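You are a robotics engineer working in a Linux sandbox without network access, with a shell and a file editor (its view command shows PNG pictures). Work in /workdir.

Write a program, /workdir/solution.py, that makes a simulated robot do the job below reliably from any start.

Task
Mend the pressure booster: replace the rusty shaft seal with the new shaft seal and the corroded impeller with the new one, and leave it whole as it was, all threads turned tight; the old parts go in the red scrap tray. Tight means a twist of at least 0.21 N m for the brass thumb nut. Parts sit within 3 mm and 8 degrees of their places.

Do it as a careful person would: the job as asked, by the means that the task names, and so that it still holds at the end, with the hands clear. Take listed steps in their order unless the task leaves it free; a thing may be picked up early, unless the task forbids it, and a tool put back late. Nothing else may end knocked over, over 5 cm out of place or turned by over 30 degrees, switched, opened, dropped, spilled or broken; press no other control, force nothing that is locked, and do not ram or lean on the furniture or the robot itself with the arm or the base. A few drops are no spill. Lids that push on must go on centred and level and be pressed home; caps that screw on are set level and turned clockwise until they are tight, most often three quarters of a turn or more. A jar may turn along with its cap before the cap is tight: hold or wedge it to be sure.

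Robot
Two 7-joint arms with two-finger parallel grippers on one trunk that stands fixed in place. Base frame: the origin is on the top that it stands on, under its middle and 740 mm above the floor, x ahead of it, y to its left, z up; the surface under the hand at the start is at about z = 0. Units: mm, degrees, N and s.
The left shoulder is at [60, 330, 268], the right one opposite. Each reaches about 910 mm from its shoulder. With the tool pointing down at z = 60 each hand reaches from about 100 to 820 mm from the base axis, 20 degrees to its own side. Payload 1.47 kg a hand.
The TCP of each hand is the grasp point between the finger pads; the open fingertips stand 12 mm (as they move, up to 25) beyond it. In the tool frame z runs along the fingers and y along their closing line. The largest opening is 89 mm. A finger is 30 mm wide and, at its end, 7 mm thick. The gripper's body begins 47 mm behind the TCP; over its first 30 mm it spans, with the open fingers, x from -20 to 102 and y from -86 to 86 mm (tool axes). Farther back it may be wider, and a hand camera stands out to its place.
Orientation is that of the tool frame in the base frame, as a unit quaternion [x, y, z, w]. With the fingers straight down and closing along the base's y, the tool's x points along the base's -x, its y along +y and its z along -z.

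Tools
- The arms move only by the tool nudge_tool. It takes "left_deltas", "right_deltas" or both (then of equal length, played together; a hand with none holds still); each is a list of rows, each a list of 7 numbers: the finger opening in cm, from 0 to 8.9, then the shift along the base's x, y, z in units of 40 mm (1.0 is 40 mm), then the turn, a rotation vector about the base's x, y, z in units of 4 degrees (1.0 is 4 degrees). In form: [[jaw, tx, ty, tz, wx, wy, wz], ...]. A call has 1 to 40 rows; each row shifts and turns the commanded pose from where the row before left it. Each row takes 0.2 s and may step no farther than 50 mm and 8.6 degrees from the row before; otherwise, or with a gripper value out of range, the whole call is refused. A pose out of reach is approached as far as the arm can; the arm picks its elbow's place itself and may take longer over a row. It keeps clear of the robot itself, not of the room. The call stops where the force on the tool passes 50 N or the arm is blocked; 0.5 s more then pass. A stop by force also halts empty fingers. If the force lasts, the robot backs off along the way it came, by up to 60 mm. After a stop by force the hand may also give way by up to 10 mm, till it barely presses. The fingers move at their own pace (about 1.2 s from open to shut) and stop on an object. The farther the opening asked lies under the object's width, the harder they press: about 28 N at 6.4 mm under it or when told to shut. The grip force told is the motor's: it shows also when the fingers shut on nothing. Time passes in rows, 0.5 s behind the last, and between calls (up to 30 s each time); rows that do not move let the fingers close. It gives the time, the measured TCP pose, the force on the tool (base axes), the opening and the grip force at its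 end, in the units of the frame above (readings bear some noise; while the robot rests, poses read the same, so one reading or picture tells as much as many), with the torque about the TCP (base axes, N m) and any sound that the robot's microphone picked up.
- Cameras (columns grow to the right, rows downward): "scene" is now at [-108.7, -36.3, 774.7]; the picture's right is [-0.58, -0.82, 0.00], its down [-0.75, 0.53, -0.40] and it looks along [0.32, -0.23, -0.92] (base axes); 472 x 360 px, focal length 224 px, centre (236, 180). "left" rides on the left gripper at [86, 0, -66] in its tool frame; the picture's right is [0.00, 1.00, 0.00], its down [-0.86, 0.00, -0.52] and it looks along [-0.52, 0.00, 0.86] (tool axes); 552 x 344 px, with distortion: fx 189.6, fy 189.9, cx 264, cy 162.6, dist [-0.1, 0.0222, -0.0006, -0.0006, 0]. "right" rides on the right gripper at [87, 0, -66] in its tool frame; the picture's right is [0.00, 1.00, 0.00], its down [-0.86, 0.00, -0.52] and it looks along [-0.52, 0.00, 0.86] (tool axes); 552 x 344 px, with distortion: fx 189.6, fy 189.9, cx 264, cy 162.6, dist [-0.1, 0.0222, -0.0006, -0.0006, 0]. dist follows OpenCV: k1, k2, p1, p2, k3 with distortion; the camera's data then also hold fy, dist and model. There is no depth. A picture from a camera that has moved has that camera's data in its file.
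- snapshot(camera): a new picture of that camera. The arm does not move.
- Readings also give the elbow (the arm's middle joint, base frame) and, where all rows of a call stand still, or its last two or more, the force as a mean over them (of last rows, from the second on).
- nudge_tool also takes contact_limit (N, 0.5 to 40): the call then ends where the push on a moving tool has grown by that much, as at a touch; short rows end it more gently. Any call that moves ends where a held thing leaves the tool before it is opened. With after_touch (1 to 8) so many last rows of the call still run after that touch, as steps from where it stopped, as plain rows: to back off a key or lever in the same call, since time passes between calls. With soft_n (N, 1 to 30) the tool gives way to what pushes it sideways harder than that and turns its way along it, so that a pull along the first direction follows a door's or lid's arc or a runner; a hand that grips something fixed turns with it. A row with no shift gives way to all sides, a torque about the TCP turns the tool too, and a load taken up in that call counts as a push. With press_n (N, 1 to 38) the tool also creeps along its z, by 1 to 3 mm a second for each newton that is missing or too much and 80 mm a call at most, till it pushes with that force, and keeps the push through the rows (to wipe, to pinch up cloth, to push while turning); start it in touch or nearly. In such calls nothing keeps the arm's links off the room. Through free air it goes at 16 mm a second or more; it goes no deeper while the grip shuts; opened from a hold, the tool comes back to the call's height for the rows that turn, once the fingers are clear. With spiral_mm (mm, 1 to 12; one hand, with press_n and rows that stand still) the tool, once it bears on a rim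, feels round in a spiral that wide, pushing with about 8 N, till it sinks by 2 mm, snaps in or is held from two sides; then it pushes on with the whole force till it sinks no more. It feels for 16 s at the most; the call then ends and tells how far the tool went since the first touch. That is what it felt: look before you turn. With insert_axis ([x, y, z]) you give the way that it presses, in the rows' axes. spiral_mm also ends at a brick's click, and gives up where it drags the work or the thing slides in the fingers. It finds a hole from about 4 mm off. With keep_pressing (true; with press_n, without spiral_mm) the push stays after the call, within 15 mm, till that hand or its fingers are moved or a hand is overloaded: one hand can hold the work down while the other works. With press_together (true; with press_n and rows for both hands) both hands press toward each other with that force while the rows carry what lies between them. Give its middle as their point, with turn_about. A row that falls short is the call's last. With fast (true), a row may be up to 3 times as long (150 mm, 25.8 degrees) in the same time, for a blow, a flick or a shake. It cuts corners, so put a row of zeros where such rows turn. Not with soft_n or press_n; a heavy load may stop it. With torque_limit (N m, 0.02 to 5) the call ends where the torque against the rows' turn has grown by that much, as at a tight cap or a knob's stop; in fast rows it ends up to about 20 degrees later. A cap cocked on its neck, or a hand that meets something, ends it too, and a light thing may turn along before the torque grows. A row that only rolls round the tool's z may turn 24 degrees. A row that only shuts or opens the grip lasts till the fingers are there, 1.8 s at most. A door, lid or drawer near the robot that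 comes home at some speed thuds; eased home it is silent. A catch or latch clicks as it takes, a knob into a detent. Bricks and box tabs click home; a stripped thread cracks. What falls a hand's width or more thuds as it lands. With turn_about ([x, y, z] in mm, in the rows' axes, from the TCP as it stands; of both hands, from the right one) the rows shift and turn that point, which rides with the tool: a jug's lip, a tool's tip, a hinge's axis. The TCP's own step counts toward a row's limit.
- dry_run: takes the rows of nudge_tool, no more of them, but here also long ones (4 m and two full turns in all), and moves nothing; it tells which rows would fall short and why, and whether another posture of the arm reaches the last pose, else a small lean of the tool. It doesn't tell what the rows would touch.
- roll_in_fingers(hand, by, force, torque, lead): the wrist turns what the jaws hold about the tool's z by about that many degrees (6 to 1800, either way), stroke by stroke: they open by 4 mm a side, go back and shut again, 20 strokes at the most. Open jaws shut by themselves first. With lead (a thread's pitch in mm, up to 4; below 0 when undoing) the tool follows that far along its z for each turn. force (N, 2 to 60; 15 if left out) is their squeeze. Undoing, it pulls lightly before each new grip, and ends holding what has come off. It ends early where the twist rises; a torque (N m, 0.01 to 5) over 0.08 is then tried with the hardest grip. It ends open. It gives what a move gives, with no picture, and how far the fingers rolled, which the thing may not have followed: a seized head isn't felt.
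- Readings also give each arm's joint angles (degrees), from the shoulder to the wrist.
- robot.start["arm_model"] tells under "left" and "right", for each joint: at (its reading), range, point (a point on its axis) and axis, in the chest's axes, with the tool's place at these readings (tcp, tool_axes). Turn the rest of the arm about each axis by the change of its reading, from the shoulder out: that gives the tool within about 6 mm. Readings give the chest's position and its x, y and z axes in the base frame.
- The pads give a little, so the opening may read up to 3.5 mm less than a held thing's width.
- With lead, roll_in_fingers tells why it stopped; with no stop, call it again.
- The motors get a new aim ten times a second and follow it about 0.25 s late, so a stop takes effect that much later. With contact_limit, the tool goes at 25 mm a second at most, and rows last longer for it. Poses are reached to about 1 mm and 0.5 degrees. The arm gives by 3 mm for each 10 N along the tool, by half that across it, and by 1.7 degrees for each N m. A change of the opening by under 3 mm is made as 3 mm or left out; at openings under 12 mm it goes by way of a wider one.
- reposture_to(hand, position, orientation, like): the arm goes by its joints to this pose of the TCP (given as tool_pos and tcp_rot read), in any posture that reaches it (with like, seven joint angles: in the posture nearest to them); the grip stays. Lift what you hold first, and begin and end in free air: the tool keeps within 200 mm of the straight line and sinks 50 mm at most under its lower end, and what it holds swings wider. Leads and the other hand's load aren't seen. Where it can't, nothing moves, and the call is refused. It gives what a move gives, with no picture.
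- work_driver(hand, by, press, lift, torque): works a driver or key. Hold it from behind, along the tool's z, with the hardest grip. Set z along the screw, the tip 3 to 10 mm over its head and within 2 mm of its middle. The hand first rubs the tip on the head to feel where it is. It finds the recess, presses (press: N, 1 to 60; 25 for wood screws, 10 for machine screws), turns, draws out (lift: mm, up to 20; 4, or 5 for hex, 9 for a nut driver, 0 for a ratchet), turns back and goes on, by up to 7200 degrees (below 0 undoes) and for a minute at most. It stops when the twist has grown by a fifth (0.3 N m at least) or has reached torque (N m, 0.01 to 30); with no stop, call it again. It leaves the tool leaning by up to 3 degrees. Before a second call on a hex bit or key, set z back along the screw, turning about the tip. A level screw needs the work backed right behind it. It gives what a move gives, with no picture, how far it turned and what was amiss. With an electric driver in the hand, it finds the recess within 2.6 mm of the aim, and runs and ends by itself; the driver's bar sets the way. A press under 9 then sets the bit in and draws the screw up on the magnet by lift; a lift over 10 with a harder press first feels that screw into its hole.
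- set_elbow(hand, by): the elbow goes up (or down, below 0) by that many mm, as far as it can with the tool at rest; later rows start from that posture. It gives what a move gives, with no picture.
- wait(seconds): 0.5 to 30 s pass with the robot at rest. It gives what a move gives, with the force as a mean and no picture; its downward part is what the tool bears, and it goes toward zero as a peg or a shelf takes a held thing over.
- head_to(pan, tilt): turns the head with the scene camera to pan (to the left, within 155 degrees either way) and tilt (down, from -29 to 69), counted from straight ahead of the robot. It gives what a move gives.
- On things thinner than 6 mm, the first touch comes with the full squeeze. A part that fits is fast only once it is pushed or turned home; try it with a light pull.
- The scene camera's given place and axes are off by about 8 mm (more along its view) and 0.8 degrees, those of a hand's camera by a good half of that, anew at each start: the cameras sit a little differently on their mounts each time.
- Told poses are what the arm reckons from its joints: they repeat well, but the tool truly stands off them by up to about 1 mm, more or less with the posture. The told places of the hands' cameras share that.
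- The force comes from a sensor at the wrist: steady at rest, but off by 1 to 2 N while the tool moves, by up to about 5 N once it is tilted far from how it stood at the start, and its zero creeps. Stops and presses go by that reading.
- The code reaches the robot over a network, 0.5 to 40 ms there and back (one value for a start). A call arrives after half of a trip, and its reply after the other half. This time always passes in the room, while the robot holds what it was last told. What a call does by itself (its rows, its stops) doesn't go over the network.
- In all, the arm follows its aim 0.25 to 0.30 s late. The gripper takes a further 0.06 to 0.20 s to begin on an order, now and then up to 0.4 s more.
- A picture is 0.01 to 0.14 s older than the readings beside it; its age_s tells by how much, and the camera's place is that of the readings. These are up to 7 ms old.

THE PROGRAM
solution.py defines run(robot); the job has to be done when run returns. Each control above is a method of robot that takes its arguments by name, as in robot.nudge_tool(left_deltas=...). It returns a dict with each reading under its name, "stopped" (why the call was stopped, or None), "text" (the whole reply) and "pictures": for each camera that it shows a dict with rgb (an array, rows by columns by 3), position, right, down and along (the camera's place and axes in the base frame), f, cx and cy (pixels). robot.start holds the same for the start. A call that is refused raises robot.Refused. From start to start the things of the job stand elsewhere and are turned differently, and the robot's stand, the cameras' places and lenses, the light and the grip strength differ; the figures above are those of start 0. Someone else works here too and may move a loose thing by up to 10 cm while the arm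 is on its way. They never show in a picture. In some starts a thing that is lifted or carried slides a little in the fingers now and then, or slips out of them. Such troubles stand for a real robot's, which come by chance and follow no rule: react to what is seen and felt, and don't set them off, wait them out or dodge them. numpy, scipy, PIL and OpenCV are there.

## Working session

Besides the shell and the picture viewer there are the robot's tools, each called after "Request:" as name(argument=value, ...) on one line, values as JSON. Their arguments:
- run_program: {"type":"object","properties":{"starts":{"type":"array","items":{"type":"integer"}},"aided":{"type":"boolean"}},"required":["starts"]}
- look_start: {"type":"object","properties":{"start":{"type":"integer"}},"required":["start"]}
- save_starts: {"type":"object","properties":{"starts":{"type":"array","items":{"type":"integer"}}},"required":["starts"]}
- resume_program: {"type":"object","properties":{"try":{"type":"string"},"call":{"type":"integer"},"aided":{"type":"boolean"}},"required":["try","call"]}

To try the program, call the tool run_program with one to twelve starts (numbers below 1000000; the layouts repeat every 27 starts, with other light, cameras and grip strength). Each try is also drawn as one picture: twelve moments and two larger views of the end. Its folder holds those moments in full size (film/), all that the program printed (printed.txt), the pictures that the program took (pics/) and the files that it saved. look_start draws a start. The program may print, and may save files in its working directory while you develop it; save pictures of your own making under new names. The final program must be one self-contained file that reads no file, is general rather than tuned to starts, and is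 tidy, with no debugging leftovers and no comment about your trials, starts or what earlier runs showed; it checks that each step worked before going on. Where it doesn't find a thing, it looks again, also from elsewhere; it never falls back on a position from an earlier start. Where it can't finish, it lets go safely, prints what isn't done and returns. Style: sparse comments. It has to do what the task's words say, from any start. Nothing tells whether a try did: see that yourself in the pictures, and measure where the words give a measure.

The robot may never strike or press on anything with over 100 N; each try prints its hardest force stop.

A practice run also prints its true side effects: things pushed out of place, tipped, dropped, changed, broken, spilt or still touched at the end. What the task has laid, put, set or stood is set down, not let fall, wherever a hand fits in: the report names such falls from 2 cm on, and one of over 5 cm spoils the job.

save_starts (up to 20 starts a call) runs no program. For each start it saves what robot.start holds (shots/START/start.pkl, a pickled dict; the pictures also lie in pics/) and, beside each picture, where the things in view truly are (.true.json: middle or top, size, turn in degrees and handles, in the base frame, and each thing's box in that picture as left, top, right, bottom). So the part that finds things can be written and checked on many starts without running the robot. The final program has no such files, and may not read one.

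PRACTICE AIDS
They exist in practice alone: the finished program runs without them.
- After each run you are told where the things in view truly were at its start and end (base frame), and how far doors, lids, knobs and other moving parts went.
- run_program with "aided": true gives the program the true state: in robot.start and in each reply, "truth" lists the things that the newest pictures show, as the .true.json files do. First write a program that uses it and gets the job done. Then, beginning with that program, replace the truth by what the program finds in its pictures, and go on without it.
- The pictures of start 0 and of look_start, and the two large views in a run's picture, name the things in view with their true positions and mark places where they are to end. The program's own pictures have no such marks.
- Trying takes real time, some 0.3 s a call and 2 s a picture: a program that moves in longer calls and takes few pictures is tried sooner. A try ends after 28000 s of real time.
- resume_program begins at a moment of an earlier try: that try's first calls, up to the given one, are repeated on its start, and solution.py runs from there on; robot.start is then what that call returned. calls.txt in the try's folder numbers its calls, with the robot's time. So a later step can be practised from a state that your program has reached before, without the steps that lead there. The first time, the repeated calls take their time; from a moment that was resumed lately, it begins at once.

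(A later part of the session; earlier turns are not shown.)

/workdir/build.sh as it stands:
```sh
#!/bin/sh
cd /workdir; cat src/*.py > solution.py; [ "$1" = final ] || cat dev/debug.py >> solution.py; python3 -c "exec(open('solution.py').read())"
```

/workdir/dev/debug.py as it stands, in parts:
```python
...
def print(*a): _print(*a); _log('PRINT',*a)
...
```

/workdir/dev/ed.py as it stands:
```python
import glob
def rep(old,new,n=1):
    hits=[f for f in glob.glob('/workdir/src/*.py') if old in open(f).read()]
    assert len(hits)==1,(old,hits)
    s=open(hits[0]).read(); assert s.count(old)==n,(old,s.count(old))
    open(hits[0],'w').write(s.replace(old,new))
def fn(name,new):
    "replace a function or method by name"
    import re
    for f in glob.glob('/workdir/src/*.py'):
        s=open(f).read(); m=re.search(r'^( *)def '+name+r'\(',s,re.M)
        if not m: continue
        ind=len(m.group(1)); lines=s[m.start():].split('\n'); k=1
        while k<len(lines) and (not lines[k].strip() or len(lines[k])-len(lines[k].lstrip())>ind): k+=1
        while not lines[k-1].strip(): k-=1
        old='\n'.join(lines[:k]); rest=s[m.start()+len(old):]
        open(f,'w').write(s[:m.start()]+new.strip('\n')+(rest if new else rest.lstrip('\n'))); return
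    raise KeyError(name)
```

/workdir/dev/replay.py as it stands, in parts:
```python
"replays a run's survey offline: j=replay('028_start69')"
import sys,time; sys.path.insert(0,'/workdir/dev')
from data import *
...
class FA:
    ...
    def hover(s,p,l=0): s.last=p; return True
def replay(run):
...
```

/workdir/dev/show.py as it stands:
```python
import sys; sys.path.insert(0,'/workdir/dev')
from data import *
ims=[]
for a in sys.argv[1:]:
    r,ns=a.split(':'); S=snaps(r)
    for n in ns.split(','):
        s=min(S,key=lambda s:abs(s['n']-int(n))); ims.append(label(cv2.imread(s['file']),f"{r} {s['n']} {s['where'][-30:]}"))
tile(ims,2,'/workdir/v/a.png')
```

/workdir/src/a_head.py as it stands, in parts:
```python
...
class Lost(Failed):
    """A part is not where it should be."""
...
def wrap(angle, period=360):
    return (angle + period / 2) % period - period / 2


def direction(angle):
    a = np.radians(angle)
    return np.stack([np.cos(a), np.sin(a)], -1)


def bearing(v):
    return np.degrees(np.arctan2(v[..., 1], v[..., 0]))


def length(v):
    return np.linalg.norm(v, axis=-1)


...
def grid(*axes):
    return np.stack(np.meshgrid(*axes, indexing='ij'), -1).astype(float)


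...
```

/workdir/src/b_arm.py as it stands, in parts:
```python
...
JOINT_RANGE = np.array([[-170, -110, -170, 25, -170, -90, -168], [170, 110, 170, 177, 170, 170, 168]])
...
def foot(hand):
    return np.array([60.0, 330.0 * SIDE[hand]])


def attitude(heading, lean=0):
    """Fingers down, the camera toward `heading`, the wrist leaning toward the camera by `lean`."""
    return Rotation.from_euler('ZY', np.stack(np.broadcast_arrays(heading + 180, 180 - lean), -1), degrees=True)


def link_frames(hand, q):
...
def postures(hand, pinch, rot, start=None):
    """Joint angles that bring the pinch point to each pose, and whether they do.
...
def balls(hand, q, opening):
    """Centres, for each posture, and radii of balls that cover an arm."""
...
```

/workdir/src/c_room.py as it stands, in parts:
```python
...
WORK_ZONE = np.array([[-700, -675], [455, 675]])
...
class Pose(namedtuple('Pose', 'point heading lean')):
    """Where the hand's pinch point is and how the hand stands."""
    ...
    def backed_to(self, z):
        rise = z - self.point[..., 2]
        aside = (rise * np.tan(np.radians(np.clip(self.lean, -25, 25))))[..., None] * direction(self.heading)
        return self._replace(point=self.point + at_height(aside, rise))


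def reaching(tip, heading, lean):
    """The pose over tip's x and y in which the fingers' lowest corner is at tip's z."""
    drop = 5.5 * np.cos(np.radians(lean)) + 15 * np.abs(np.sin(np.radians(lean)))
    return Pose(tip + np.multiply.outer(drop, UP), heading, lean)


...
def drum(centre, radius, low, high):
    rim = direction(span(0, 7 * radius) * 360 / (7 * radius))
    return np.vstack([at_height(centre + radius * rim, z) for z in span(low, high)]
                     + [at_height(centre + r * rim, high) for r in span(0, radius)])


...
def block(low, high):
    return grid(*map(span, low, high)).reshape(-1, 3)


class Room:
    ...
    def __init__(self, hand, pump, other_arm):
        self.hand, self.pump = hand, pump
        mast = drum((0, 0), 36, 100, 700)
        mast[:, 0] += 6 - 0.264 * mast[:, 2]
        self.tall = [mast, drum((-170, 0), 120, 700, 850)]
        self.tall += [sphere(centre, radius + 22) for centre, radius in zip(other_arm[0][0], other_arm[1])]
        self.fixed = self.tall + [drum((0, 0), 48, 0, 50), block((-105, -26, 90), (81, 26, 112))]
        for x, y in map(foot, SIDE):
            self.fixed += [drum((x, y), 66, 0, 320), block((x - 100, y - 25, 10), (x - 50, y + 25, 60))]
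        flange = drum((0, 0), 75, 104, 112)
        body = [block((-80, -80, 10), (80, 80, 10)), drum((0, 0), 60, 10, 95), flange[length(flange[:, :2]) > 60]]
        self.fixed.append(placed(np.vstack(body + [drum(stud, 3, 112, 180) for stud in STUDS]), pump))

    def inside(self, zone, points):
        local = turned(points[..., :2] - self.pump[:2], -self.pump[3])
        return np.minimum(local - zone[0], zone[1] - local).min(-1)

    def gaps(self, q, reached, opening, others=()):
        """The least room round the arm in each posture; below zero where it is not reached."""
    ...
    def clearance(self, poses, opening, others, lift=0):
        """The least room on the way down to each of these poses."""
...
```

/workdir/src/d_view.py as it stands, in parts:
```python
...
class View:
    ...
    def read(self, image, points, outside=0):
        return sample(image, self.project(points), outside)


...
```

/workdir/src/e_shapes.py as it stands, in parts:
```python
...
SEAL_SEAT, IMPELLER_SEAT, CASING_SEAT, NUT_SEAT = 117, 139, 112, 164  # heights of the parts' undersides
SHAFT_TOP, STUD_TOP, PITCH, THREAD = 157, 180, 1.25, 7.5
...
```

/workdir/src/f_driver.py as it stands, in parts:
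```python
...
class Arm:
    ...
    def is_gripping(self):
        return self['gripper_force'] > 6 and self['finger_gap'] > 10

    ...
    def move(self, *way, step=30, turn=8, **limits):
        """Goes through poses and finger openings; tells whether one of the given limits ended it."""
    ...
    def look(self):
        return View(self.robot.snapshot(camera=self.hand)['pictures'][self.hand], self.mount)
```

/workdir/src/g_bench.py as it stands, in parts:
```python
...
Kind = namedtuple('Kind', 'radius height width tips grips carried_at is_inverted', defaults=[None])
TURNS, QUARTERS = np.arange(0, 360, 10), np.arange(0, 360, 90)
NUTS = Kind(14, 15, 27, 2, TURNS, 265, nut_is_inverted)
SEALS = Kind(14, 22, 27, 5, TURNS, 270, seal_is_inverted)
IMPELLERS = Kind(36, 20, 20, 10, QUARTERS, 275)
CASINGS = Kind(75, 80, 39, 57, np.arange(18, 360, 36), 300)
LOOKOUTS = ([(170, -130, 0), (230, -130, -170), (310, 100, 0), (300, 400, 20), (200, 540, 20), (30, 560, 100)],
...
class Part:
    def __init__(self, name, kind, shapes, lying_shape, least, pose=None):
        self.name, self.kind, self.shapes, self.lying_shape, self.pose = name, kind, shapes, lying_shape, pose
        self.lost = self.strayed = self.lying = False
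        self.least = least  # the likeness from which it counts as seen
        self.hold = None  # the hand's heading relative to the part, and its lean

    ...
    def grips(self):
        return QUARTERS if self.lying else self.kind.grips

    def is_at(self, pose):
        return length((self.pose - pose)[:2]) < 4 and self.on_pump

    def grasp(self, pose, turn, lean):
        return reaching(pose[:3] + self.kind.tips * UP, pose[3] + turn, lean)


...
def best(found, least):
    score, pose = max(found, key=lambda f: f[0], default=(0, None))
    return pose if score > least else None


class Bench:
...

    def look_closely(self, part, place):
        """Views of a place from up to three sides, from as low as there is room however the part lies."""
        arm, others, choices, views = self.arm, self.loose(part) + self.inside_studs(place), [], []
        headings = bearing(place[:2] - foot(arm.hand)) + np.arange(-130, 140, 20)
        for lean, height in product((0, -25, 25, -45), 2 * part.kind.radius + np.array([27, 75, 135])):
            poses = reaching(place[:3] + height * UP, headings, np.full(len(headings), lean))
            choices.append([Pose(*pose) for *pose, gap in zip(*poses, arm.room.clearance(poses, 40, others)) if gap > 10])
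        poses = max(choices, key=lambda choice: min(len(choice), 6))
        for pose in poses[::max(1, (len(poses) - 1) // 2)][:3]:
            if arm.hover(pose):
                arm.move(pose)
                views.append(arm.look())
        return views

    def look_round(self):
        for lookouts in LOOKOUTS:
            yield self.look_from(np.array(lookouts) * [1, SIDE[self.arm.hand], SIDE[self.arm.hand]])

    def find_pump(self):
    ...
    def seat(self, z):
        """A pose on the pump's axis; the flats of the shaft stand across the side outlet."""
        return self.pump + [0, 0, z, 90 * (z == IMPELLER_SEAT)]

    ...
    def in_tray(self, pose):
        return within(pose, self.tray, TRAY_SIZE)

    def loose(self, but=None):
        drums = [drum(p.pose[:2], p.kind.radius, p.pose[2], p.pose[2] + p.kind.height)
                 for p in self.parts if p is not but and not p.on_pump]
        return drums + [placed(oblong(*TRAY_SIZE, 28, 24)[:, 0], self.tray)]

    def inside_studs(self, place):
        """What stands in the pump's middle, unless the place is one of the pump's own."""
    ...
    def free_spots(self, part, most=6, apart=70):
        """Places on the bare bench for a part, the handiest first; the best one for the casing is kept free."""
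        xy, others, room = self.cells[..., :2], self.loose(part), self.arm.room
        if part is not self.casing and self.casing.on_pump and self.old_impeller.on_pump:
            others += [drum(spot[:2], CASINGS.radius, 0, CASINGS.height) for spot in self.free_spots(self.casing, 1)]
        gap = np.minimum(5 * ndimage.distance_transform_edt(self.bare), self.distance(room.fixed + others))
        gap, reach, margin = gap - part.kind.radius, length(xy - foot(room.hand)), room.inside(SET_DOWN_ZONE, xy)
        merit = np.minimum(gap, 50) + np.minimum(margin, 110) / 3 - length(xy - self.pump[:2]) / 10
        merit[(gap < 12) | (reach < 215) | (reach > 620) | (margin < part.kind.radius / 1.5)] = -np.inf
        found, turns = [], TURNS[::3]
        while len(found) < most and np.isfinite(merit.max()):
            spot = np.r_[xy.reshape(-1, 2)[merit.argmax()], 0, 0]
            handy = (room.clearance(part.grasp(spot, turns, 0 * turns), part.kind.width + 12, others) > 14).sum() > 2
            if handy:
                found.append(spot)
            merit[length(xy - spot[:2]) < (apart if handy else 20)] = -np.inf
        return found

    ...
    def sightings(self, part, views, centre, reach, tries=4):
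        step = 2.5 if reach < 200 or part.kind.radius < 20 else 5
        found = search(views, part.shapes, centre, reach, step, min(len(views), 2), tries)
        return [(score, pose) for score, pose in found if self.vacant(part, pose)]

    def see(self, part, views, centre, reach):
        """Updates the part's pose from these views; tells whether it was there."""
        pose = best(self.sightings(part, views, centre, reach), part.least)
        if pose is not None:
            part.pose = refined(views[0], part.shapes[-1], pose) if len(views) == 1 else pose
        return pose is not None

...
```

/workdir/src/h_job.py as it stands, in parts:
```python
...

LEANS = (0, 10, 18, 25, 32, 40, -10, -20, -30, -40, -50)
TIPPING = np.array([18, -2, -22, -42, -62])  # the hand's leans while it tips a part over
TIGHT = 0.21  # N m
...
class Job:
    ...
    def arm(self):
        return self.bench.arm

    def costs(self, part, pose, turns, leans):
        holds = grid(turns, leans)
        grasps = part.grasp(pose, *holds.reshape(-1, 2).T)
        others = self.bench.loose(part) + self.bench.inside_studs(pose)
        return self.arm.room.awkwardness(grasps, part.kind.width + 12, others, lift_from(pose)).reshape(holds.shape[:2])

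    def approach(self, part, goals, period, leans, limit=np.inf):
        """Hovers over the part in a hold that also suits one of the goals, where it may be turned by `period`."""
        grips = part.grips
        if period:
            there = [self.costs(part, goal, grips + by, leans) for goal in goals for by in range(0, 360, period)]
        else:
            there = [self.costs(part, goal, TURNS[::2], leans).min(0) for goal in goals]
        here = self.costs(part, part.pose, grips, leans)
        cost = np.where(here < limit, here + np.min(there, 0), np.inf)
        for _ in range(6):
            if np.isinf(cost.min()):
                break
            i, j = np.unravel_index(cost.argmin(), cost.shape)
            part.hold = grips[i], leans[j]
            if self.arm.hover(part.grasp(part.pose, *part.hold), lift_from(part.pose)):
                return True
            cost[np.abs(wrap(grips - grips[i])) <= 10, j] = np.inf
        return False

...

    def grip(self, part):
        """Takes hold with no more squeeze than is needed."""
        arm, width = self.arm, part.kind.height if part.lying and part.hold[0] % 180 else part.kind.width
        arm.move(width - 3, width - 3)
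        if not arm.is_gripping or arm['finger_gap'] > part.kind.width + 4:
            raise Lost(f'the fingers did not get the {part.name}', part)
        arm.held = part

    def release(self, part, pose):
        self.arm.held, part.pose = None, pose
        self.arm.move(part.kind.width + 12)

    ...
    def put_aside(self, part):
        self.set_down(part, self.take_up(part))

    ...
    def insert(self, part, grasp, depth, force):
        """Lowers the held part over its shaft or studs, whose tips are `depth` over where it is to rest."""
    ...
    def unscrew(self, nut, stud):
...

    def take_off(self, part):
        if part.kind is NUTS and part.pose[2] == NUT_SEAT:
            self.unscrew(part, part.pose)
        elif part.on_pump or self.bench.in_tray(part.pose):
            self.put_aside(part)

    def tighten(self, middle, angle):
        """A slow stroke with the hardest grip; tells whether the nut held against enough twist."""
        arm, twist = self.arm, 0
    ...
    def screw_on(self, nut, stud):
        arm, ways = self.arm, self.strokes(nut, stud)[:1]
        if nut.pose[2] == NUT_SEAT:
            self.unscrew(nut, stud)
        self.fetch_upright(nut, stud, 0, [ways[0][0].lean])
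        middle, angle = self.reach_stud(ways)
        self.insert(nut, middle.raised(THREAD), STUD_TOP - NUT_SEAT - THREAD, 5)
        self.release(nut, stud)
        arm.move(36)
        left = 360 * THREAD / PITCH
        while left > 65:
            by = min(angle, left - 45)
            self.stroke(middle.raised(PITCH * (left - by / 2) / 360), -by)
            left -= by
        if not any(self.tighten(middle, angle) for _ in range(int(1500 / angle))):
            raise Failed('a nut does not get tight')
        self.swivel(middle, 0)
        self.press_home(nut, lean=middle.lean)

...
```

```bash
cd /workdir && cat >> dev/replay.py <<'E'
def why(room,q,ok,others,opening=40):
    if not ok.all(): return 'j'+''.join(map(str,np.flatnonzero(((q<JOINT_RANGE[0])|(q>JOINT_RANGE[1])).any(0))+1))
    c,r=balls(room.hand,q,opening); P=np.vstack(room.fixed+others); d,i=cKDTree(P).query(c); d[:,:4]=999
    A=np.array([room.inside(WORK_ZONE,c),d,np.where(r>17,c[...,2],999)])-r; k,n,m=np.unravel_index(A.argmin(),A.shape)
    return f"{A.min():.0f} {['zone',P[i[n,m]],'bench'][k]} l{n} b{m}"
E
cat > /tmp/t.py <<'E'
import sys; sys.path.insert(0,'/workdir/dev')
from replay import *
j=replay('030_start155'); b=j.bench; nut=b.nuts[0]; nut.pose=np.array([125,-273,0,0.]); room=b.arm.room
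b.new_seal.pose=b.seat(117); b.new_impeller.pose=b.seat(139); print(b.tray)
for l in (10,18,25,32,40,50,-20,-30,-40):
    g=nut.grasp(nut.pose,TURNS,np.full(36,l)); c=room.clearance(g,39,b.loose(nut)); c0=room.gaps(*postures(room.hand,g.point,attitude(TURNS,l)),39,b.loose(nut))
    out=[]
    for h in (0,30):
        g=nut.grasp(nut.pose,h+180*(l<0),l); W=np.array([g.backed_to(z).point for z in (g.point[2],100,200,350)]); out.append(why(room,*postures(room.hand,W,attitude(np.full(4,g.heading),l)),b.loose(nut)))
    print(l,round(c.max()),TURNS[c.argmax()],'at bottom',round(c0.max()),TURNS[c0.argmax()],out)
E
python3 /tmp/t.py; python3 dev/show.py 030_start155:325,367
```

```text
[ 186. -495.    0.  161.]
10 -1 0 at bottom -1 0 ['j24', 'j4']
18 -1 0 at bottom -1 0 ['j4', 'j4']
25 -1 0 at bottom -1 0 ['j4', 'j4']
32 0 10 at bottom 3 20 ['j4', '0 [ 165. -193.  112.] l0 b37']
40 0 10 at bottom 3 20 ['-3 [ 117. -296.   23.] l0 b21', '-3 [ 171. -191.  108.] l0 b37']
50 -1 190 at bottom -1 150 ['-13 bench l0 b42', '-13 bench l0 b42']
-20 -1 20 at bottom -1 0 ['j47', 'j47']
-30 -1 10 at bottom -1 0 ['j47', 'j47']
-40 -1 10 at bottom -1 0 ['j7', 'j7']
```

View /workdir/v/a.png

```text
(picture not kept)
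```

```bash
cd /workdir && cat > /tmp/e.py <<'E'
import sys; sys.path.insert(0,'/workdir/dev')
from ed import *
import re,glob
fn('look_closely','''
    def look_closely(self, part, place):
        """Views of a place from three sides, from as low as there is room however the part lies."""
        arm, others, views = self.arm, self.loose(part) + self.inside_studs(place), []
        headings = bearing(place[:2] - foot(arm.hand)) + np.arange(-130, 140, 20)
        heading, lean, height = grid(headings, LEANS, 2 * part.kind.radius + np.array([32, 80, 140])).reshape(-1, 3).T
        poses = reaching(place[:3], heading, lean).backed_to(place[2] + height)
        cost = np.where(arm.room.clearance(poses, 40, others) > 8, height / 2 + np.abs(lean), np.inf)
        for _ in range(8):
            i = cost.argmin()
            pose = Pose(poses.point[i], heading[i], lean[i])
            if len(views) < 3 and np.isfinite(cost[i]) and arm.hover(pose):
                arm.move(pose)
                views.append(arm.look())
            cost += np.maximum(0, 110 - np.abs(wrap(heading - pose.heading)))
            cost[i] = np.inf
        return views
''')
rep("[drum((x, y), 66, 0, 320), block((x - 100, y - 25, 10), (x - 50, y + 25, 60))]","[drum((x, y), 66, 0, 10), drum((x, y), 56, 0, 320),\n                           block((x - 100, y - 25, 10), (x - 50, y + 25, 60))]")
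rep("NUTS = Kind(14, 15, 27, 2, TURNS, 265,","NUTS = Kind(14, 15, 26, 2, TURNS, 250,")
rep("TURNS, 270,","TURNS, 245,")
rep("QUARTERS, 275)","QUARTERS, 250)")
rep("Kind(75, 80, 39, 57, np.arange(18, 360, 36), 300)","Kind(75, 80, 38, 57, np.arange(18, 360, 36), 295)")
for f in glob.glob('/workdir/src/*.py'):
    s=open(f).read().replace('part.kind.width + 12','part.opening'); open(f,'w').write(s)
rep('''        self.hold = None  #''','''        self.opening = kind.width + 13
        self.hold = None  #''')
rep("return self['gripper_force'] > 6 and self['finger_gap'] > 10","return self['finger_gap'] > max(self.opening + 1.7, 10)")
fn('grip','''
    def grip(self, part):
        arm, width = self.arm, part.kind.width
        if part.lying:  # the fingers square it up
            part.hold = 90 * round(part.hold[0] / 90), part.hold[1]
            width = part.kind.height if part.hold[0] % 180 else width
        arm.move(width - 4.5, width - 4.5)
        if not arm.is_gripping or arm['finger_gap'] > part.kind.width + 5:
            raise Lost(f'the fingers did not get the {part.name}', part)
        arm.held = part
''')
rep("return QUARTERS if self.lying else self.kind.grips","return TURNS[np.abs(wrap(TURNS, 90)) < 25] if self.lying else self.kind.grips")
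rep('''        here = self.costs(part, part.pose, grips, leans)
''','''        here = self.costs(part, part.pose, grips, leans) + part.lying * np.abs(wrap(grips, 90))[:, None]
''')
fn('take_off','''
    def take_off(self, part):
        studs = [stud for stud in self.bench.studs if part.kind is NUTS and part.is_at(stud)]
        if studs:
            self.unscrew(part, *studs)
        elif part.on_pump or self.bench.in_tray(part.pose):
            self.put_aside(part)
''')
rep('''        if nut.pose[2] == NUT_SEAT:
            self.unscrew(nut, stud)
''','''        self.take_off(nut)
''')
rep('''        pose = best(self.sightings(part, views, centre, reach), part.least)
''','''        found = self.sightings(part, views, centre, reach)
        pose = best([(score + 0.4 * (length((pose - centre)[:2]) < 4), pose) for score, pose in found], part.least)
''')
E
python3 /tmp/e.py; cat > /tmp/t.py <<'E'
import sys; sys.path.insert(0,'/workdir/dev')
from replay import *
j=replay('030_start155'); b=j.bench; nut=b.nuts[0]; nut.pose=np.array([125,-273,0,16.]); room=b.arm.room; nut.lying=True
b.arm.move=print; b.arm.look=lambda:0
b.look_closely(nut,nut.pose); print(j.approach(nut,b.free_spots(nut),0,LEANS),nut.hold)
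# sag of swings
rng=np.random.default_rng(0); S=[]
for _ in range(300):
    a=rng.uniform(-20,130); P=np.array([np.r_[foot('right')+rng.uniform(220,600)*direction(a-90*rng.random()),250],np.r_[b.studs[rng.integers(3)][:2],250]])
    H=bearing(P[:,:2]-foot('right'))+rng.uniform(-130,130,2); q,ok=postures('right',P,attitude(H,rng.choice([0,0,10,18])))
    if ok.all(): t=link_frames('right',np.linspace(*q,30))[1]; S.append((t[:,2].min()-t[0,2],t[:,2].max()-t[0,2]))
print(np.percentile(S,[0,5,50,95,100],axis=0).T)
E
python3 /tmp/t.py
```

```text
Pose(point=array([ 147., -269.,   60.]), heading=np.float64(11.248270929474025), lean=np.float64(25.0))
Pose(point=array([ 144., -283.,   60.]), heading=np.float64(151.24827092947402), lean=np.float64(-40.0))
Pose(point=array([ 124., -216.,  168.]), heading=np.float64(-88.75172907052598), lean=np.float64(-20.0))
True (np.int64(0), 32)
[[ -8.  -1.   0.   0.   0.]
 [  0.   0.  14.  60. 118.]]
```

```bash
cd /workdir && cat > /tmp/e.py <<'E'
import sys; sys.path.insert(0,'/workdir/dev')
from ed import *
fn('inside_studs','''
    def obstacles(self, part, place):
        """The other loose things, and what is on the pump unless the place is one of the pump's own."""
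        clouds = self.loose(part)
        if min(length((place - own)[:2]) for own in [self.pump, *self.studs]) > 5:
            clouds.append(drum(self.pump[:2], 5, SEAL_SEAT, SHAFT_TOP))
            for other in (p for p in self.parts if p is not part and p.on_pump):
                top = other.pose[2] + other.kind.height
                sizes = [(12, top), (50, top - 36)] if other.kind is CASINGS else [(other.kind.radius - 3, top - 4)]
                clouds += [drum(other.pose[:2], radius, other.pose[2], z) for radius, z in sizes]
        return clouds
''')
rep("self.loose(part) + self.inside_studs(place)","self.obstacles(part, place)")
rep("self.bench.loose(part) + self.bench.inside_studs(pose)","self.bench.obstacles(part, pose)")
rep("TURNS, 250,","TURNS, 240,")
rep("TURNS, 245,","TURNS, 230,")
rep("QUARTERS, 250)","QUARTERS, 235)")
rep("36), 295)","36), 282)")
rep("LEANS = (0, 10, 18, 25, 32, 40, -10, -20, -30, -40, -50)\n","")
rep("NUTS = Kind(","LEANS = (0, 10, 18, 25, 32, 40, -10, -20, -30, -40, -50)\nNUTS = Kind(")
E
python3 /tmp/e.py; python3 /tmp/t.py | head -4; ./build.sh
```

```text
Pose(point=array([ 147., -269.,   60.]), heading=np.float64(11.248270929474025), lean=np.float64(25.0))
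Pose(point=array([ 144., -283.,   60.]), heading=np.float64(151.24827092947402), lean=np.float64(-40.0))
Pose(point=array([ 124., -216.,  168.]), heading=np.float64(-88.75172907052598), lean=np.float64(-20.0))
True (np.int64(0), 32)
```

Request:
run_program(starts=[144,149,155,160,73,140,142,138,136,135,116,71], aided=true)

```text
start 144: the program ran to its end; ended at 1964 s after 857 calls; force stops 0; side effects: none; picture: runs/031_start144/film.png
truly, at the start (base frame, mm): new shaft seal middle [111.0, 24.0, 11.0], turned 146.0 degrees; new impeller middle [218.0, 412.0, 10.0], turned 73.0 degrees; booster casing middle [147.0, 180.0, 152.0], turned -90.0 degrees; brass thumb nut middle [210.0, 180.0, 172.0], turned -90.0 degrees; brass thumb nut middle [120.0, 235.0, 172.0], turned -90.0 degrees; brass thumb nut middle [120.0, 125.0, 172.0], turned -90.0 degrees; pump scrap top [220.0, -205.0, 4.0], turned -89.0 degrees; blue float middle [378.0, -40.0, 21.0], turned -79.0 degrees; booster leaflet middle [432.0, 448.0, 133.0], turned -74.0 degrees; blue nozzle strip middle [478.0, 100.0, 8.0], turned -92.0 degrees
truly, at the end (base frame, mm): booster casing middle [148.0, 180.0, 152.0], turned -90.0 degrees; brass thumb nut middle [210.0, 180.0, 172.0], turned 153.0 degrees; brass thumb nut middle [120.0, 235.0, 174.0], turned 37.0 degrees; brass thumb nut middle [273.0, -4.0, 8.0], turned -166.0 degrees; rusty shaft seal middle [275.0, -203.0, 15.0], turned -36.0 degrees; corroded impeller middle [189.0, -205.0, 14.0], turned -20.0 degrees; pump scrap top [220.0, -205.0, 4.0], turned -89.0 degrees; booster leaflet middle [432.0, 448.0, 133.0], turned -74.0 degrees
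While scrapping the rusty seal: the rusty seal slipped out of the fingers.
While screwing the nuts on: a nut does not get tight.
While screwing the nuts on: the fingers did not get the nut.
While screwing the nuts on: a nut does not get tight.
While screwing the nuts on: a nut does not get tight.
While screwing the nuts on: a nut does not get tight.
Not done: screwing the nuts on and all that follows it.

start 149: the program ran to its end; ended at 885 s after 392 calls; force stops 0; side effects: none; picture: runs/031_start149/film.png
truly, at the start (base frame, mm): new shaft seal middle [236.0, 17.0, 11.0], turned 133.0 degrees; new impeller middle [78.0, 152.0, 10.0], turned 142.0 degrees; booster casing middle [147.0, -120.0, 152.0], turned -90.0 degrees; brass thumb nut middle [210.0, -120.0, 172.0], turned -90.0 degrees; brass thumb nut middle [120.0, -65.0, 172.0], turned -90.0 degrees; brass thumb nut middle [120.0, -175.0, 172.0], turned -90.0 degrees; booster leaflet middle [421.0, 157.0, 133.0], turned -86.0 degrees; grey nozzle strip middle [378.0, -620.0, 8.0], turned -76.0 degrees; blue float middle [378.0, -340.0, 21.0], turned -79.0 degrees; red scrap tray middle [109.0, -520.0, 14.0], turned -72.0 degrees; blue nozzle strip middle [478.0, -200.0, 8.0], turned -92.0 degrees
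truly, at the end (base frame, mm): new shaft seal middle [148.0, -120.0, 128.0], turned 131.0 degrees; new impeller middle [148.0, -120.0, 149.0], turned -90.0 degrees; booster casing middle [147.0, -121.0, 152.0], turned -90.0 degrees; brass thumb nut middle [210.0, -120.0, 172.0], turned 156.0 degrees; brass thumb nut middle [120.0, -65.0, 172.0], turned 179.0 degrees; brass thumb nut middle [120.0, -175.0, 172.0], turned 167.0 degrees; rusty shaft seal middle [152.0, -504.0, 15.0], turned 20.0 degrees; corroded impeller middle [79.0, -535.0, 14.0], turned 110.0 degrees; pump scrap top [109.0, -520.0, 4.0], turned -72.0 degrees
The pressure booster is mended.

start 155: the program ran to its end; ended at 708 s after 357 calls; force stops 0; side effects: none; picture: runs/031_start155/film.png
truly, at the start (base frame, mm): new shaft seal middle [44.0, 198.0, 11.0], turned 150.0 degrees; new impeller middle [226.0, 49.0, 10.0], turned -32.0 degrees; booster casing middle [147.0, -120.0, 152.0], turned -90.0 degrees; brass thumb nut middle [210.0, -120.0, 172.0], turned -90.0 degrees; brass thumb nut middle [120.0, -65.0, 172.0], turned -90.0 degrees; brass thumb nut middle [120.0, -175.0, 172.0], turned -90.0 degrees; pump scrap top [187.0, -495.0, 4.0], turned -108.0 degrees; blue float middle [378.0, -340.0, 21.0], turned -79.0 degrees; booster leaflet middle [445.0, 170.0, 133.0], turned -97.0 degrees; red scrap tray middle [187.0, -495.0, 14.0], turned -108.0 degrees
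truly, at the end (base frame, mm): new impeller middle [148.0, -120.0, 149.0], turned -90.0 degrees; booster casing middle [147.0, -121.0, 152.0], turned -90.0 degrees; brass thumb nut middle [94.0, -27.0, 8.0], turned -61.0 degrees; brass thumb nut middle [303.0, -281.0, 8.0], turned 120.0 degrees; brass thumb nut middle [177.0, 145.0, 8.0], turned -168.0 degrees; rusty shaft seal middle [144.0, -476.0, 15.0], turned 133.0 degrees; corroded impeller middle [220.0, -507.0, 14.0], turned 130.0 degrees; pump scrap top [187.0, -495.0, 4.0], turned -108.0 degrees; booster leaflet middle [445.0, 170.0, 133.0], turned -97.0 degrees
While fitting the new impeller: the fingers did not get the new impeller.
While screwing the nuts on: the nut slipped out of the fingers.
While screwing the nuts on: there is no room for the hand at the nut.
While screwing the nuts on: there is no room for the hand at the nut.
While screwing the nuts on: there is no room for the hand at the nut.
While screwing the nuts on: there is no room for the hand at the nut.
Not done: screwing the nuts on and all that follows it.

start 160: the program ran to its end; ended at 944 s after 420 calls; force stops 0; side effects: none; picture: runs/031_start160/film.png
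truly, at the start (base frame, mm): new shaft seal middle [110.0, 28.0, 11.0], turned -35.0 degrees; new impeller middle [3.0, 123.0, 10.0], turned 167.0 degrees; booster casing middle [147.0, -120.0, 152.0], turned -90.0 degrees; brass thumb nut middle [210.0, -120.0, 172.0], turned -90.0 degrees; brass thumb nut middle [120.0, -65.0, 172.0], turned -90.0 degrees; brass thumb nut middle [120.0, -175.0, 172.0], turned -90.0 degrees; booster leaflet middle [393.0, 152.0, 133.0], turned -85.0 degrees; blue nozzle strip middle [478.0, -200.0, 8.0], turned -92.0 degrees; blue float middle [378.0, -340.0, 21.0], turned -79.0 degrees; grey nozzle strip middle [378.0, -620.0, 8.0], turned -76.0 degrees
truly, at the end (base frame, mm): booster casing middle [147.0, -119.0, 152.0], turned -90.0 degrees; brass thumb nut middle [210.0, -120.0, 172.0], turned 159.0 degrees; brass thumb nut middle [120.0, -65.0, 172.0], turned 180.0 degrees; brass thumb nut middle [120.0, -175.0, 172.0], turned 171.0 degrees; rusty shaft seal middle [91.0, -471.0, 15.0], turned 122.0 degrees; corroded impeller middle [168.0, -481.0, 14.0], turned 130.0 degrees; pump scrap top [137.0, -476.0, 4.0], turned -97.0 degrees
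While taking the casing off: the casing slipped out of the fingers.
The pressure booster is mended.

start 73: the program ran to its end; ended at 1940 s after 838 calls; force stops 0; side effects: none; picture: runs/031_start73/film.png
truly, at the start (base frame, mm): new shaft seal middle [302.0, 122.0, 11.0], turned 171.0 degrees; new impeller middle [172.0, 384.0, 10.0], turned 177.0 degrees; booster casing middle [147.0, 180.0, 152.0], turned -90.0 degrees; brass thumb nut middle [210.0, 180.0, 172.0], turned -90.0 degrees; brass thumb nut middle [120.0, 235.0, 172.0], turned -90.0 degrees; brass thumb nut middle [120.0, 125.0, 172.0], turned -90.0 degrees; pump scrap top [101.0, -183.0, 4.0], turned -96.0 degrees; blue float middle [378.0, -40.0, 21.0], turned -79.0 degrees; booster leaflet middle [354.0, 494.0, 133.0], turned -83.0 degrees; blue nozzle strip middle [478.0, 100.0, 8.0], turned -92.0 degrees
truly, at the end (base frame, mm): booster casing middle [146.0, 180.0, 152.0], turned -90.0 degrees; brass thumb nut middle [210.0, 180.0, 172.0], turned 150.0 degrees; brass thumb nut middle [120.0, 235.0, 174.0], turned 36.0 degrees; brass thumb nut middle [345.0, 204.0, 8.0], turned -166.0 degrees; rusty shaft seal middle [57.0, -175.0, 15.0], turned 52.0 degrees; corroded impeller middle [136.0, -178.0, 14.0], turned 0.0 degrees; pump scrap top [101.0, -183.0, 4.0], turned -96.0 degrees
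While taking the nuts off: a nut does not come off.
While taking the casing off: the casing slipped out of the fingers.
While screwing the nuts on: a nut does not get tight.
While screwing the nuts on: a nut does not get tight.
While screwing the nuts on: a nut does not get tight.
While screwing the nuts on: a nut does not get tight.
Not done: screwing the nuts on and all that follows it.

start 140: the program ran to its end; ended at 770 s after 385 calls; force stops 0; side effects: none; picture: runs/031_start140/film.png
truly, at the start (base frame, mm): new impeller middle [274.0, 341.0, 10.0], turned -9.0 degrees; booster casing middle [147.0, 180.0, 152.0], turned -90.0 degrees; brass thumb nut middle [210.0, 180.0, 172.0], turned -90.0 degrees; brass thumb nut middle [120.0, 235.0, 172.0], turned -90.0 degrees; brass thumb nut middle [120.0, 125.0, 172.0], turned -90.0 degrees; pump scrap top [208.0, -179.0, 4.0], turned -93.0 degrees; blue float middle [378.0, -40.0, 21.0], turned -79.0 degrees; blue nozzle strip middle [478.0, 100.0, 8.0], turned -92.0 degrees; booster leaflet middle [466.0, 413.0, 133.0], turned -89.0 degrees
truly, at the end (base frame, mm): 
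While fitting the new impeller: the new impeller slipped out of the fingers.
While fitting the new impeller: the fingers met something at the new impeller.
While fitting the new impeller: the fingers met something at the new impeller.
While fitting the new impeller: the fingers met something at the new impeller.
While fitting the new impeller: the fingers met something at the new impeller.
Not done: fitting the new impeller and all that follows it.

start 142: the program ran to its end; ended at 1076 s after 595 calls; force stops 0; side effects: none; picture: runs/031_start142/film.png
truly, at the start (base frame, mm): new shaft seal middle [219.0, -92.0, 11.0], turned -173.0 degrees; new impeller middle [108.0, 12.0, 10.0], turned -1.0 degrees; booster casing middle [97.0, -170.0, 152.0], turned -90.0 degrees; brass thumb nut middle [160.0, -170.0, 172.0], turned -90.0 degrees; brass thumb nut middle [70.0, -115.0, 172.0], turned -90.0 degrees; brass thumb nut middle [70.0, -225.0, 172.0], turned -90.0 degrees; booster leaflet middle [377.0, 84.0, 133.0], turned -92.0 degrees; blue float middle [328.0, -390.0, 21.0], turned -79.0 degrees; grey nozzle strip middle [328.0, -670.0, 8.0], turned -76.0 degrees; blue nozzle strip middle [428.0, -250.0, 8.0], turned -92.0 degrees
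truly, at the end (base frame, mm): new shaft seal middle [219.0, -92.0, 11.0], turned -173.0 degrees; new impeller middle [108.0, 12.0, 10.0], turned -1.0 degrees; booster casing middle [292.0, -233.0, 40.0], turned -160.0 degrees; brass thumb nut middle [209.0, 1.0, 8.0], turned -179.0 degrees; brass thumb nut middle [195.0, 85.0, 8.0], turned 135.0 degrees; brass thumb nut middle [113.0, 120.0, 8.0], turned 55.0 degrees; rusty shaft seal middle [98.0, -170.0, 137.0], turned -88.0 degrees; corroded impeller middle [81.0, -578.0, 14.0], turned 90.0 degrees; pump scrap top [50.0, -569.0, 4.0], turned -104.0 degrees
While scrapping the rusty seal: the rusty seal slipped out of the fingers.
While scrapping the rusty seal: the rusty seal slipped out of the fingers.
While scrapping the rusty seal: the rusty seal slipped out of the fingers.
While scrapping the rusty seal: the rusty seal slipped out of the fingers.
While scrapping the rusty seal: the rusty seal slipped out of the fingers.
While scrapping the rusty seal: the rusty seal slipped out of the fingers.
While scrapping the rusty seal: the rusty seal slipped out of the fingers.
While scrapping the rusty seal: the rusty seal slipped out of the fingers.
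While scrapping the rusty seal: the rusty seal slipped out of the fingers.
While scrapping the rusty seal: the rusty seal slipped out of the fingers.
While scrapping the rusty seal: the rusty seal slipped out of the fingers.
While scrapping the rusty seal: the rusty seal slipped out of the fingers.
Not done: scrapping the rusty seal and all that follows it.

start 138: the program ran to its end; ended at 2340 s after 1566 calls; force stops 0; side effects: none; picture: runs/031_start138/film.png
truly, at the start (base frame, mm): new shaft seal middle [259.0, -124.0, 11.0], turned -175.0 degrees; new impeller middle [103.0, -147.0, 10.0], turned 134.0 degrees; booster casing middle [103.0, 170.0, 152.0], turned 90.0 degrees; brass thumb nut middle [40.0, 170.0, 172.0], turned 90.0 degrees; brass thumb nut middle [130.0, 115.0, 172.0], turned 90.0 degrees; brass thumb nut middle [130.0, 225.0, 172.0], turned 90.0 degrees; pump scrap top [11.0, 494.0, 4.0], turned 88.0 degrees
truly, at the end (base frame, mm): booster casing middle [103.0, 171.0, 152.0], turned 90.0 degrees; brass thumb nut middle [40.0, 170.0, 172.0], turned 37.0 degrees; brass thumb nut middle [130.0, 115.0, 172.0], turned -12.0 degrees; brass thumb nut middle [130.0, 225.0, 172.0], turned -27.0 degrees; rusty shaft seal middle [57.0, 492.0, 15.0], turned -76.0 degrees
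While taking the nuts off: a nut does not come off.
While taking the nuts off: the nut slipped out of the fingers.
While taking the nuts off: a nut does not come off.
While taking the nuts off: a nut does not come off.
While scrapping the rusty seal: the rusty seal slipped out of the fingers.
While screwing the nuts on: the nut slipped out of the fingers.
While screwing the nuts on: the nut slipped out of the fingers.
While screwing the nuts on: the nut slipped out of the fingers.
While screwing the nuts on: a nut does not get tight.
While screwing the nuts on: the arm stopped (left hand): the arm was blocked (arm near the robot's body); the commanded pose is now the measured one.
While screwing the nuts on: the arm stopped in row 2 (left hand): the arm was blocked (arm near the robot's body); the commanded pose is now the measured one.
While screwing the nuts on: a nut does not get tight.
While screwing the nuts on: a nut does not come off.
While screwing the nuts on: the arm stopped in row 4 (left hand): the arm was blocked (arm near the robot's body); the commanded pose is now the measured one.
While screwing the nuts on: a nut does not come off.
While screwing the nuts on: a nut does not come off.
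The pressure booster is mended.

start 136: the program ran to its end; ended at 909 s after 406 calls; force stops 0; side effects: none; picture: runs/031_start136/film.png
truly, at the start (base frame, mm): new shaft seal middle [228.0, 27.0, 11.0], turned -150.0 degrees; new impeller middle [176.0, 145.0, 10.0], turned 157.0 degrees; booster casing middle [147.0, -120.0, 152.0], turned -90.0 degrees; brass thumb nut middle [210.0, -120.0, 172.0], turned -90.0 degrees; brass thumb nut middle [120.0, -65.0, 172.0], turned -90.0 degrees; brass thumb nut middle [120.0, -175.0, 172.0], turned -90.0 degrees; booster leaflet middle [443.0, 161.0, 133.0], turned -93.0 degrees; blue nozzle strip middle [478.0, -200.0, 8.0], turned -92.0 degrees; blue float middle [378.0, -340.0, 21.0], turned -79.0 degrees; grey nozzle strip middle [378.0, -620.0, 8.0], turned -76.0 degrees; red scrap tray middle [92.0, -483.0, 14.0], turned -61.0 degrees
truly, at the end (base frame, mm): new shaft seal middle [148.0, -120.0, 128.0], turned -158.0 degrees; new impeller middle [148.0, -120.0, 149.0], turned 90.0 degrees; booster casing middle [147.0, -120.0, 152.0], turned -90.0 degrees; brass thumb nut middle [210.0, -120.0, 172.0], turned 162.0 degrees; brass thumb nut middle [120.0, -65.0, 172.0], turned 179.0 degrees; brass thumb nut middle [120.0, -175.0, 172.0], turned 172.0 degrees; rusty shaft seal middle [133.0, -464.0, 15.0], turned 68.0 degrees; corroded impeller middle [63.0, -501.0, 14.0], turned 120.0 degrees; pump scrap top [92.0, -483.0, 4.0], turned -61.0 degrees
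While taking the casing off: the casing slipped out of the fingers.
The pressure booster is mended.

start 135: the program ran to its end; ended at 893 s after 409 calls; force stops 0; side effects: none; picture: runs/031_start135/film.png
truly, at the start (base frame, mm): new shaft seal middle [71.0, 56.0, 11.0], turned 44.0 degrees; new impeller middle [201.0, 73.0, 10.0], turned 143.0 degrees; booster casing middle [147.0, -120.0, 152.0], turned -90.0 degrees; brass thumb nut middle [210.0, -120.0, 172.0], turned -90.0 degrees; brass thumb nut middle [120.0, -65.0, 172.0], turned -90.0 degrees; brass thumb nut middle [120.0, -175.0, 172.0], turned -90.0 degrees; booster leaflet middle [438.0, 147.0, 133.0], turned -81.0 degrees; blue float middle [378.0, -340.0, 21.0], turned -79.0 degrees; grey nozzle strip middle [378.0, -620.0, 8.0], turned -76.0 degrees; red scrap tray middle [160.0, -513.0, 14.0], turned -91.0 degrees; blue nozzle strip middle [478.0, -200.0, 8.0], turned -92.0 degrees
truly, at the end (base frame, mm): new impeller middle [148.0, -120.0, 149.0], turned 90.0 degrees; booster casing middle [147.0, -120.0, 152.0], turned -89.0 degrees; brass thumb nut middle [210.0, -120.0, 172.0], turned 160.0 degrees; brass thumb nut middle [120.0, -65.0, 172.0], turned 178.0 degrees; brass thumb nut middle [120.0, -175.0, 172.0], turned 166.0 degrees; rusty shaft seal middle [116.0, -513.0, 15.0], turned 158.0 degrees; corroded impeller middle [198.0, -524.0, 14.0], turned 130.0 degrees; pump scrap top [160.0, -513.0, 4.0], turned -91.0 degrees
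The pressure booster is mended.

start 116: the program ran to its end; ended at 662 s after 346 calls; force stops 0; side effects: none; picture: runs/031_start116/film.png
truly, at the start (base frame, mm): new shaft seal middle [275.0, 150.0, 11.0], turned -173.0 degrees; new impeller middle [240.0, 325.0, 10.0], turned -26.0 degrees; booster casing middle [147.0, 80.0, 152.0], turned -90.0 degrees; brass thumb nut middle [210.0, 80.0, 172.0], turned -90.0 degrees; brass thumb nut middle [120.0, 135.0, 172.0], turned -90.0 degrees; brass thumb nut middle [120.0, 25.0, 172.0], turned -90.0 degrees; pump scrap top [178.0, -149.0, 4.0], turned -78.0 degrees; booster leaflet middle [443.0, 337.0, 133.0], turned -95.0 degrees; blue float middle [378.0, -140.0, 21.0], turned -79.0 degrees; blue nozzle strip middle [478.0, 0.0, 8.0], turned -92.0 degrees; red scrap tray middle [178.0, -149.0, 14.0], turned -78.0 degrees
truly, at the end (base frame, mm): booster casing middle [146.0, 80.0, 152.0], turned -90.0 degrees; brass thumb nut middle [93.0, 404.0, 8.0], turned -19.0 degrees; brass thumb nut middle [278.0, 430.0, 8.0], turned -86.0 degrees; brass thumb nut middle [231.0, 494.0, 8.0], turned -71.0 degrees; rusty shaft seal middle [229.0, -138.0, 15.0], turned -25.0 degrees; corroded impeller middle [146.0, -154.0, 14.0], turned 10.0 degrees; pump scrap top [178.0, -149.0, 4.0], turned -78.0 degrees; booster leaflet middle [443.0, 337.0, 133.0], turned -95.0 degrees
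While screwing the nuts on: the nut slipped out of the fingers.
While screwing the nuts on: there is no room for the hand at the nut.
While screwing the nuts on: there is no room for the hand at the nut.
While screwing the nuts on: there is no room for the hand at the nut.
While screwing the nuts on: there is no room for the hand at the nut.
Not done: screwing the nuts on and all that follows it.

start 71: the program ran to its end; ended at 1986 s after 838 calls; force stops 0; side effects: none; picture: runs/031_start71/film.png
truly, at the start (base frame, mm): new shaft seal middle [30.0, 189.0, 11.0], turned 41.0 degrees; new impeller middle [254.0, 325.0, 10.0], turned -59.0 degrees; booster casing middle [147.0, 180.0, 152.0], turned -90.0 degrees; brass thumb nut middle [210.0, 180.0, 172.0], turned -90.0 degrees; brass thumb nut middle [120.0, 235.0, 172.0], turned -90.0 degrees; brass thumb nut middle [120.0, 125.0, 172.0], turned -90.0 degrees; pump scrap top [218.0, -162.0, 4.0], turned -118.0 degrees; booster leaflet middle [451.0, 416.0, 133.0], turned -84.0 degrees; blue float middle [378.0, -40.0, 21.0], turned -79.0 degrees
truly, at the end (base frame, mm): booster casing middle [147.0, 180.0, 152.0], turned -90.0 degrees; brass thumb nut middle [210.0, 180.0, 172.0], turned 150.0 degrees; brass thumb nut middle [120.0, 235.0, 174.0], turned -96.0 degrees; brass thumb nut middle [244.0, 31.0, 8.0], turned -23.0 degrees; rusty shaft seal middle [178.0, -139.0, 15.0], turned 6.0 degrees; corroded impeller middle [249.0, -179.0, 14.0], turned -70.0 degrees; pump scrap top [219.0, -166.0, 4.0], turned -119.0 degrees; booster leaflet middle [451.0, 416.0, 133.0], turned -84.0 degrees
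While taking the nuts off: the nut slipped out of the fingers.
While taking the nuts off: the fingers met something at the nut.
While screwing the nuts on: a nut does not get tight.
While screwing the nuts on: a nut does not get tight.
While screwing the nuts on: a nut does not get tight.
While screwing the nuts on: a nut does not get tight.
Not done: screwing the nuts on and all that follows it.
```

```bash
cd /workdir; ls; ls runs | tail -20; wc -l src/*
```

```text
at
build.sh
dev
exp
lg
log.txt
mont.py
pics
runs
shots
solution.py
src
start0
summ.py
v
030_start149
030_start155
030_start156
030_start157
030_start160
030_start161
030_start69
030_start73
031_start116
031_start135
031_start136
031_start138
031_start140
031_start142
031_start144
031_start149
031_start155
031_start160
031_start71
031_start73
   64 src/a_head.py
   76 src/b_arm.py
  107 src/c_room.py
  118 src/d_view.py
  164 src/e_shapes.py
  120 src/f_driver.py
  279 src/g_bench.py
  421 src/h_job.py
 1349 total
```

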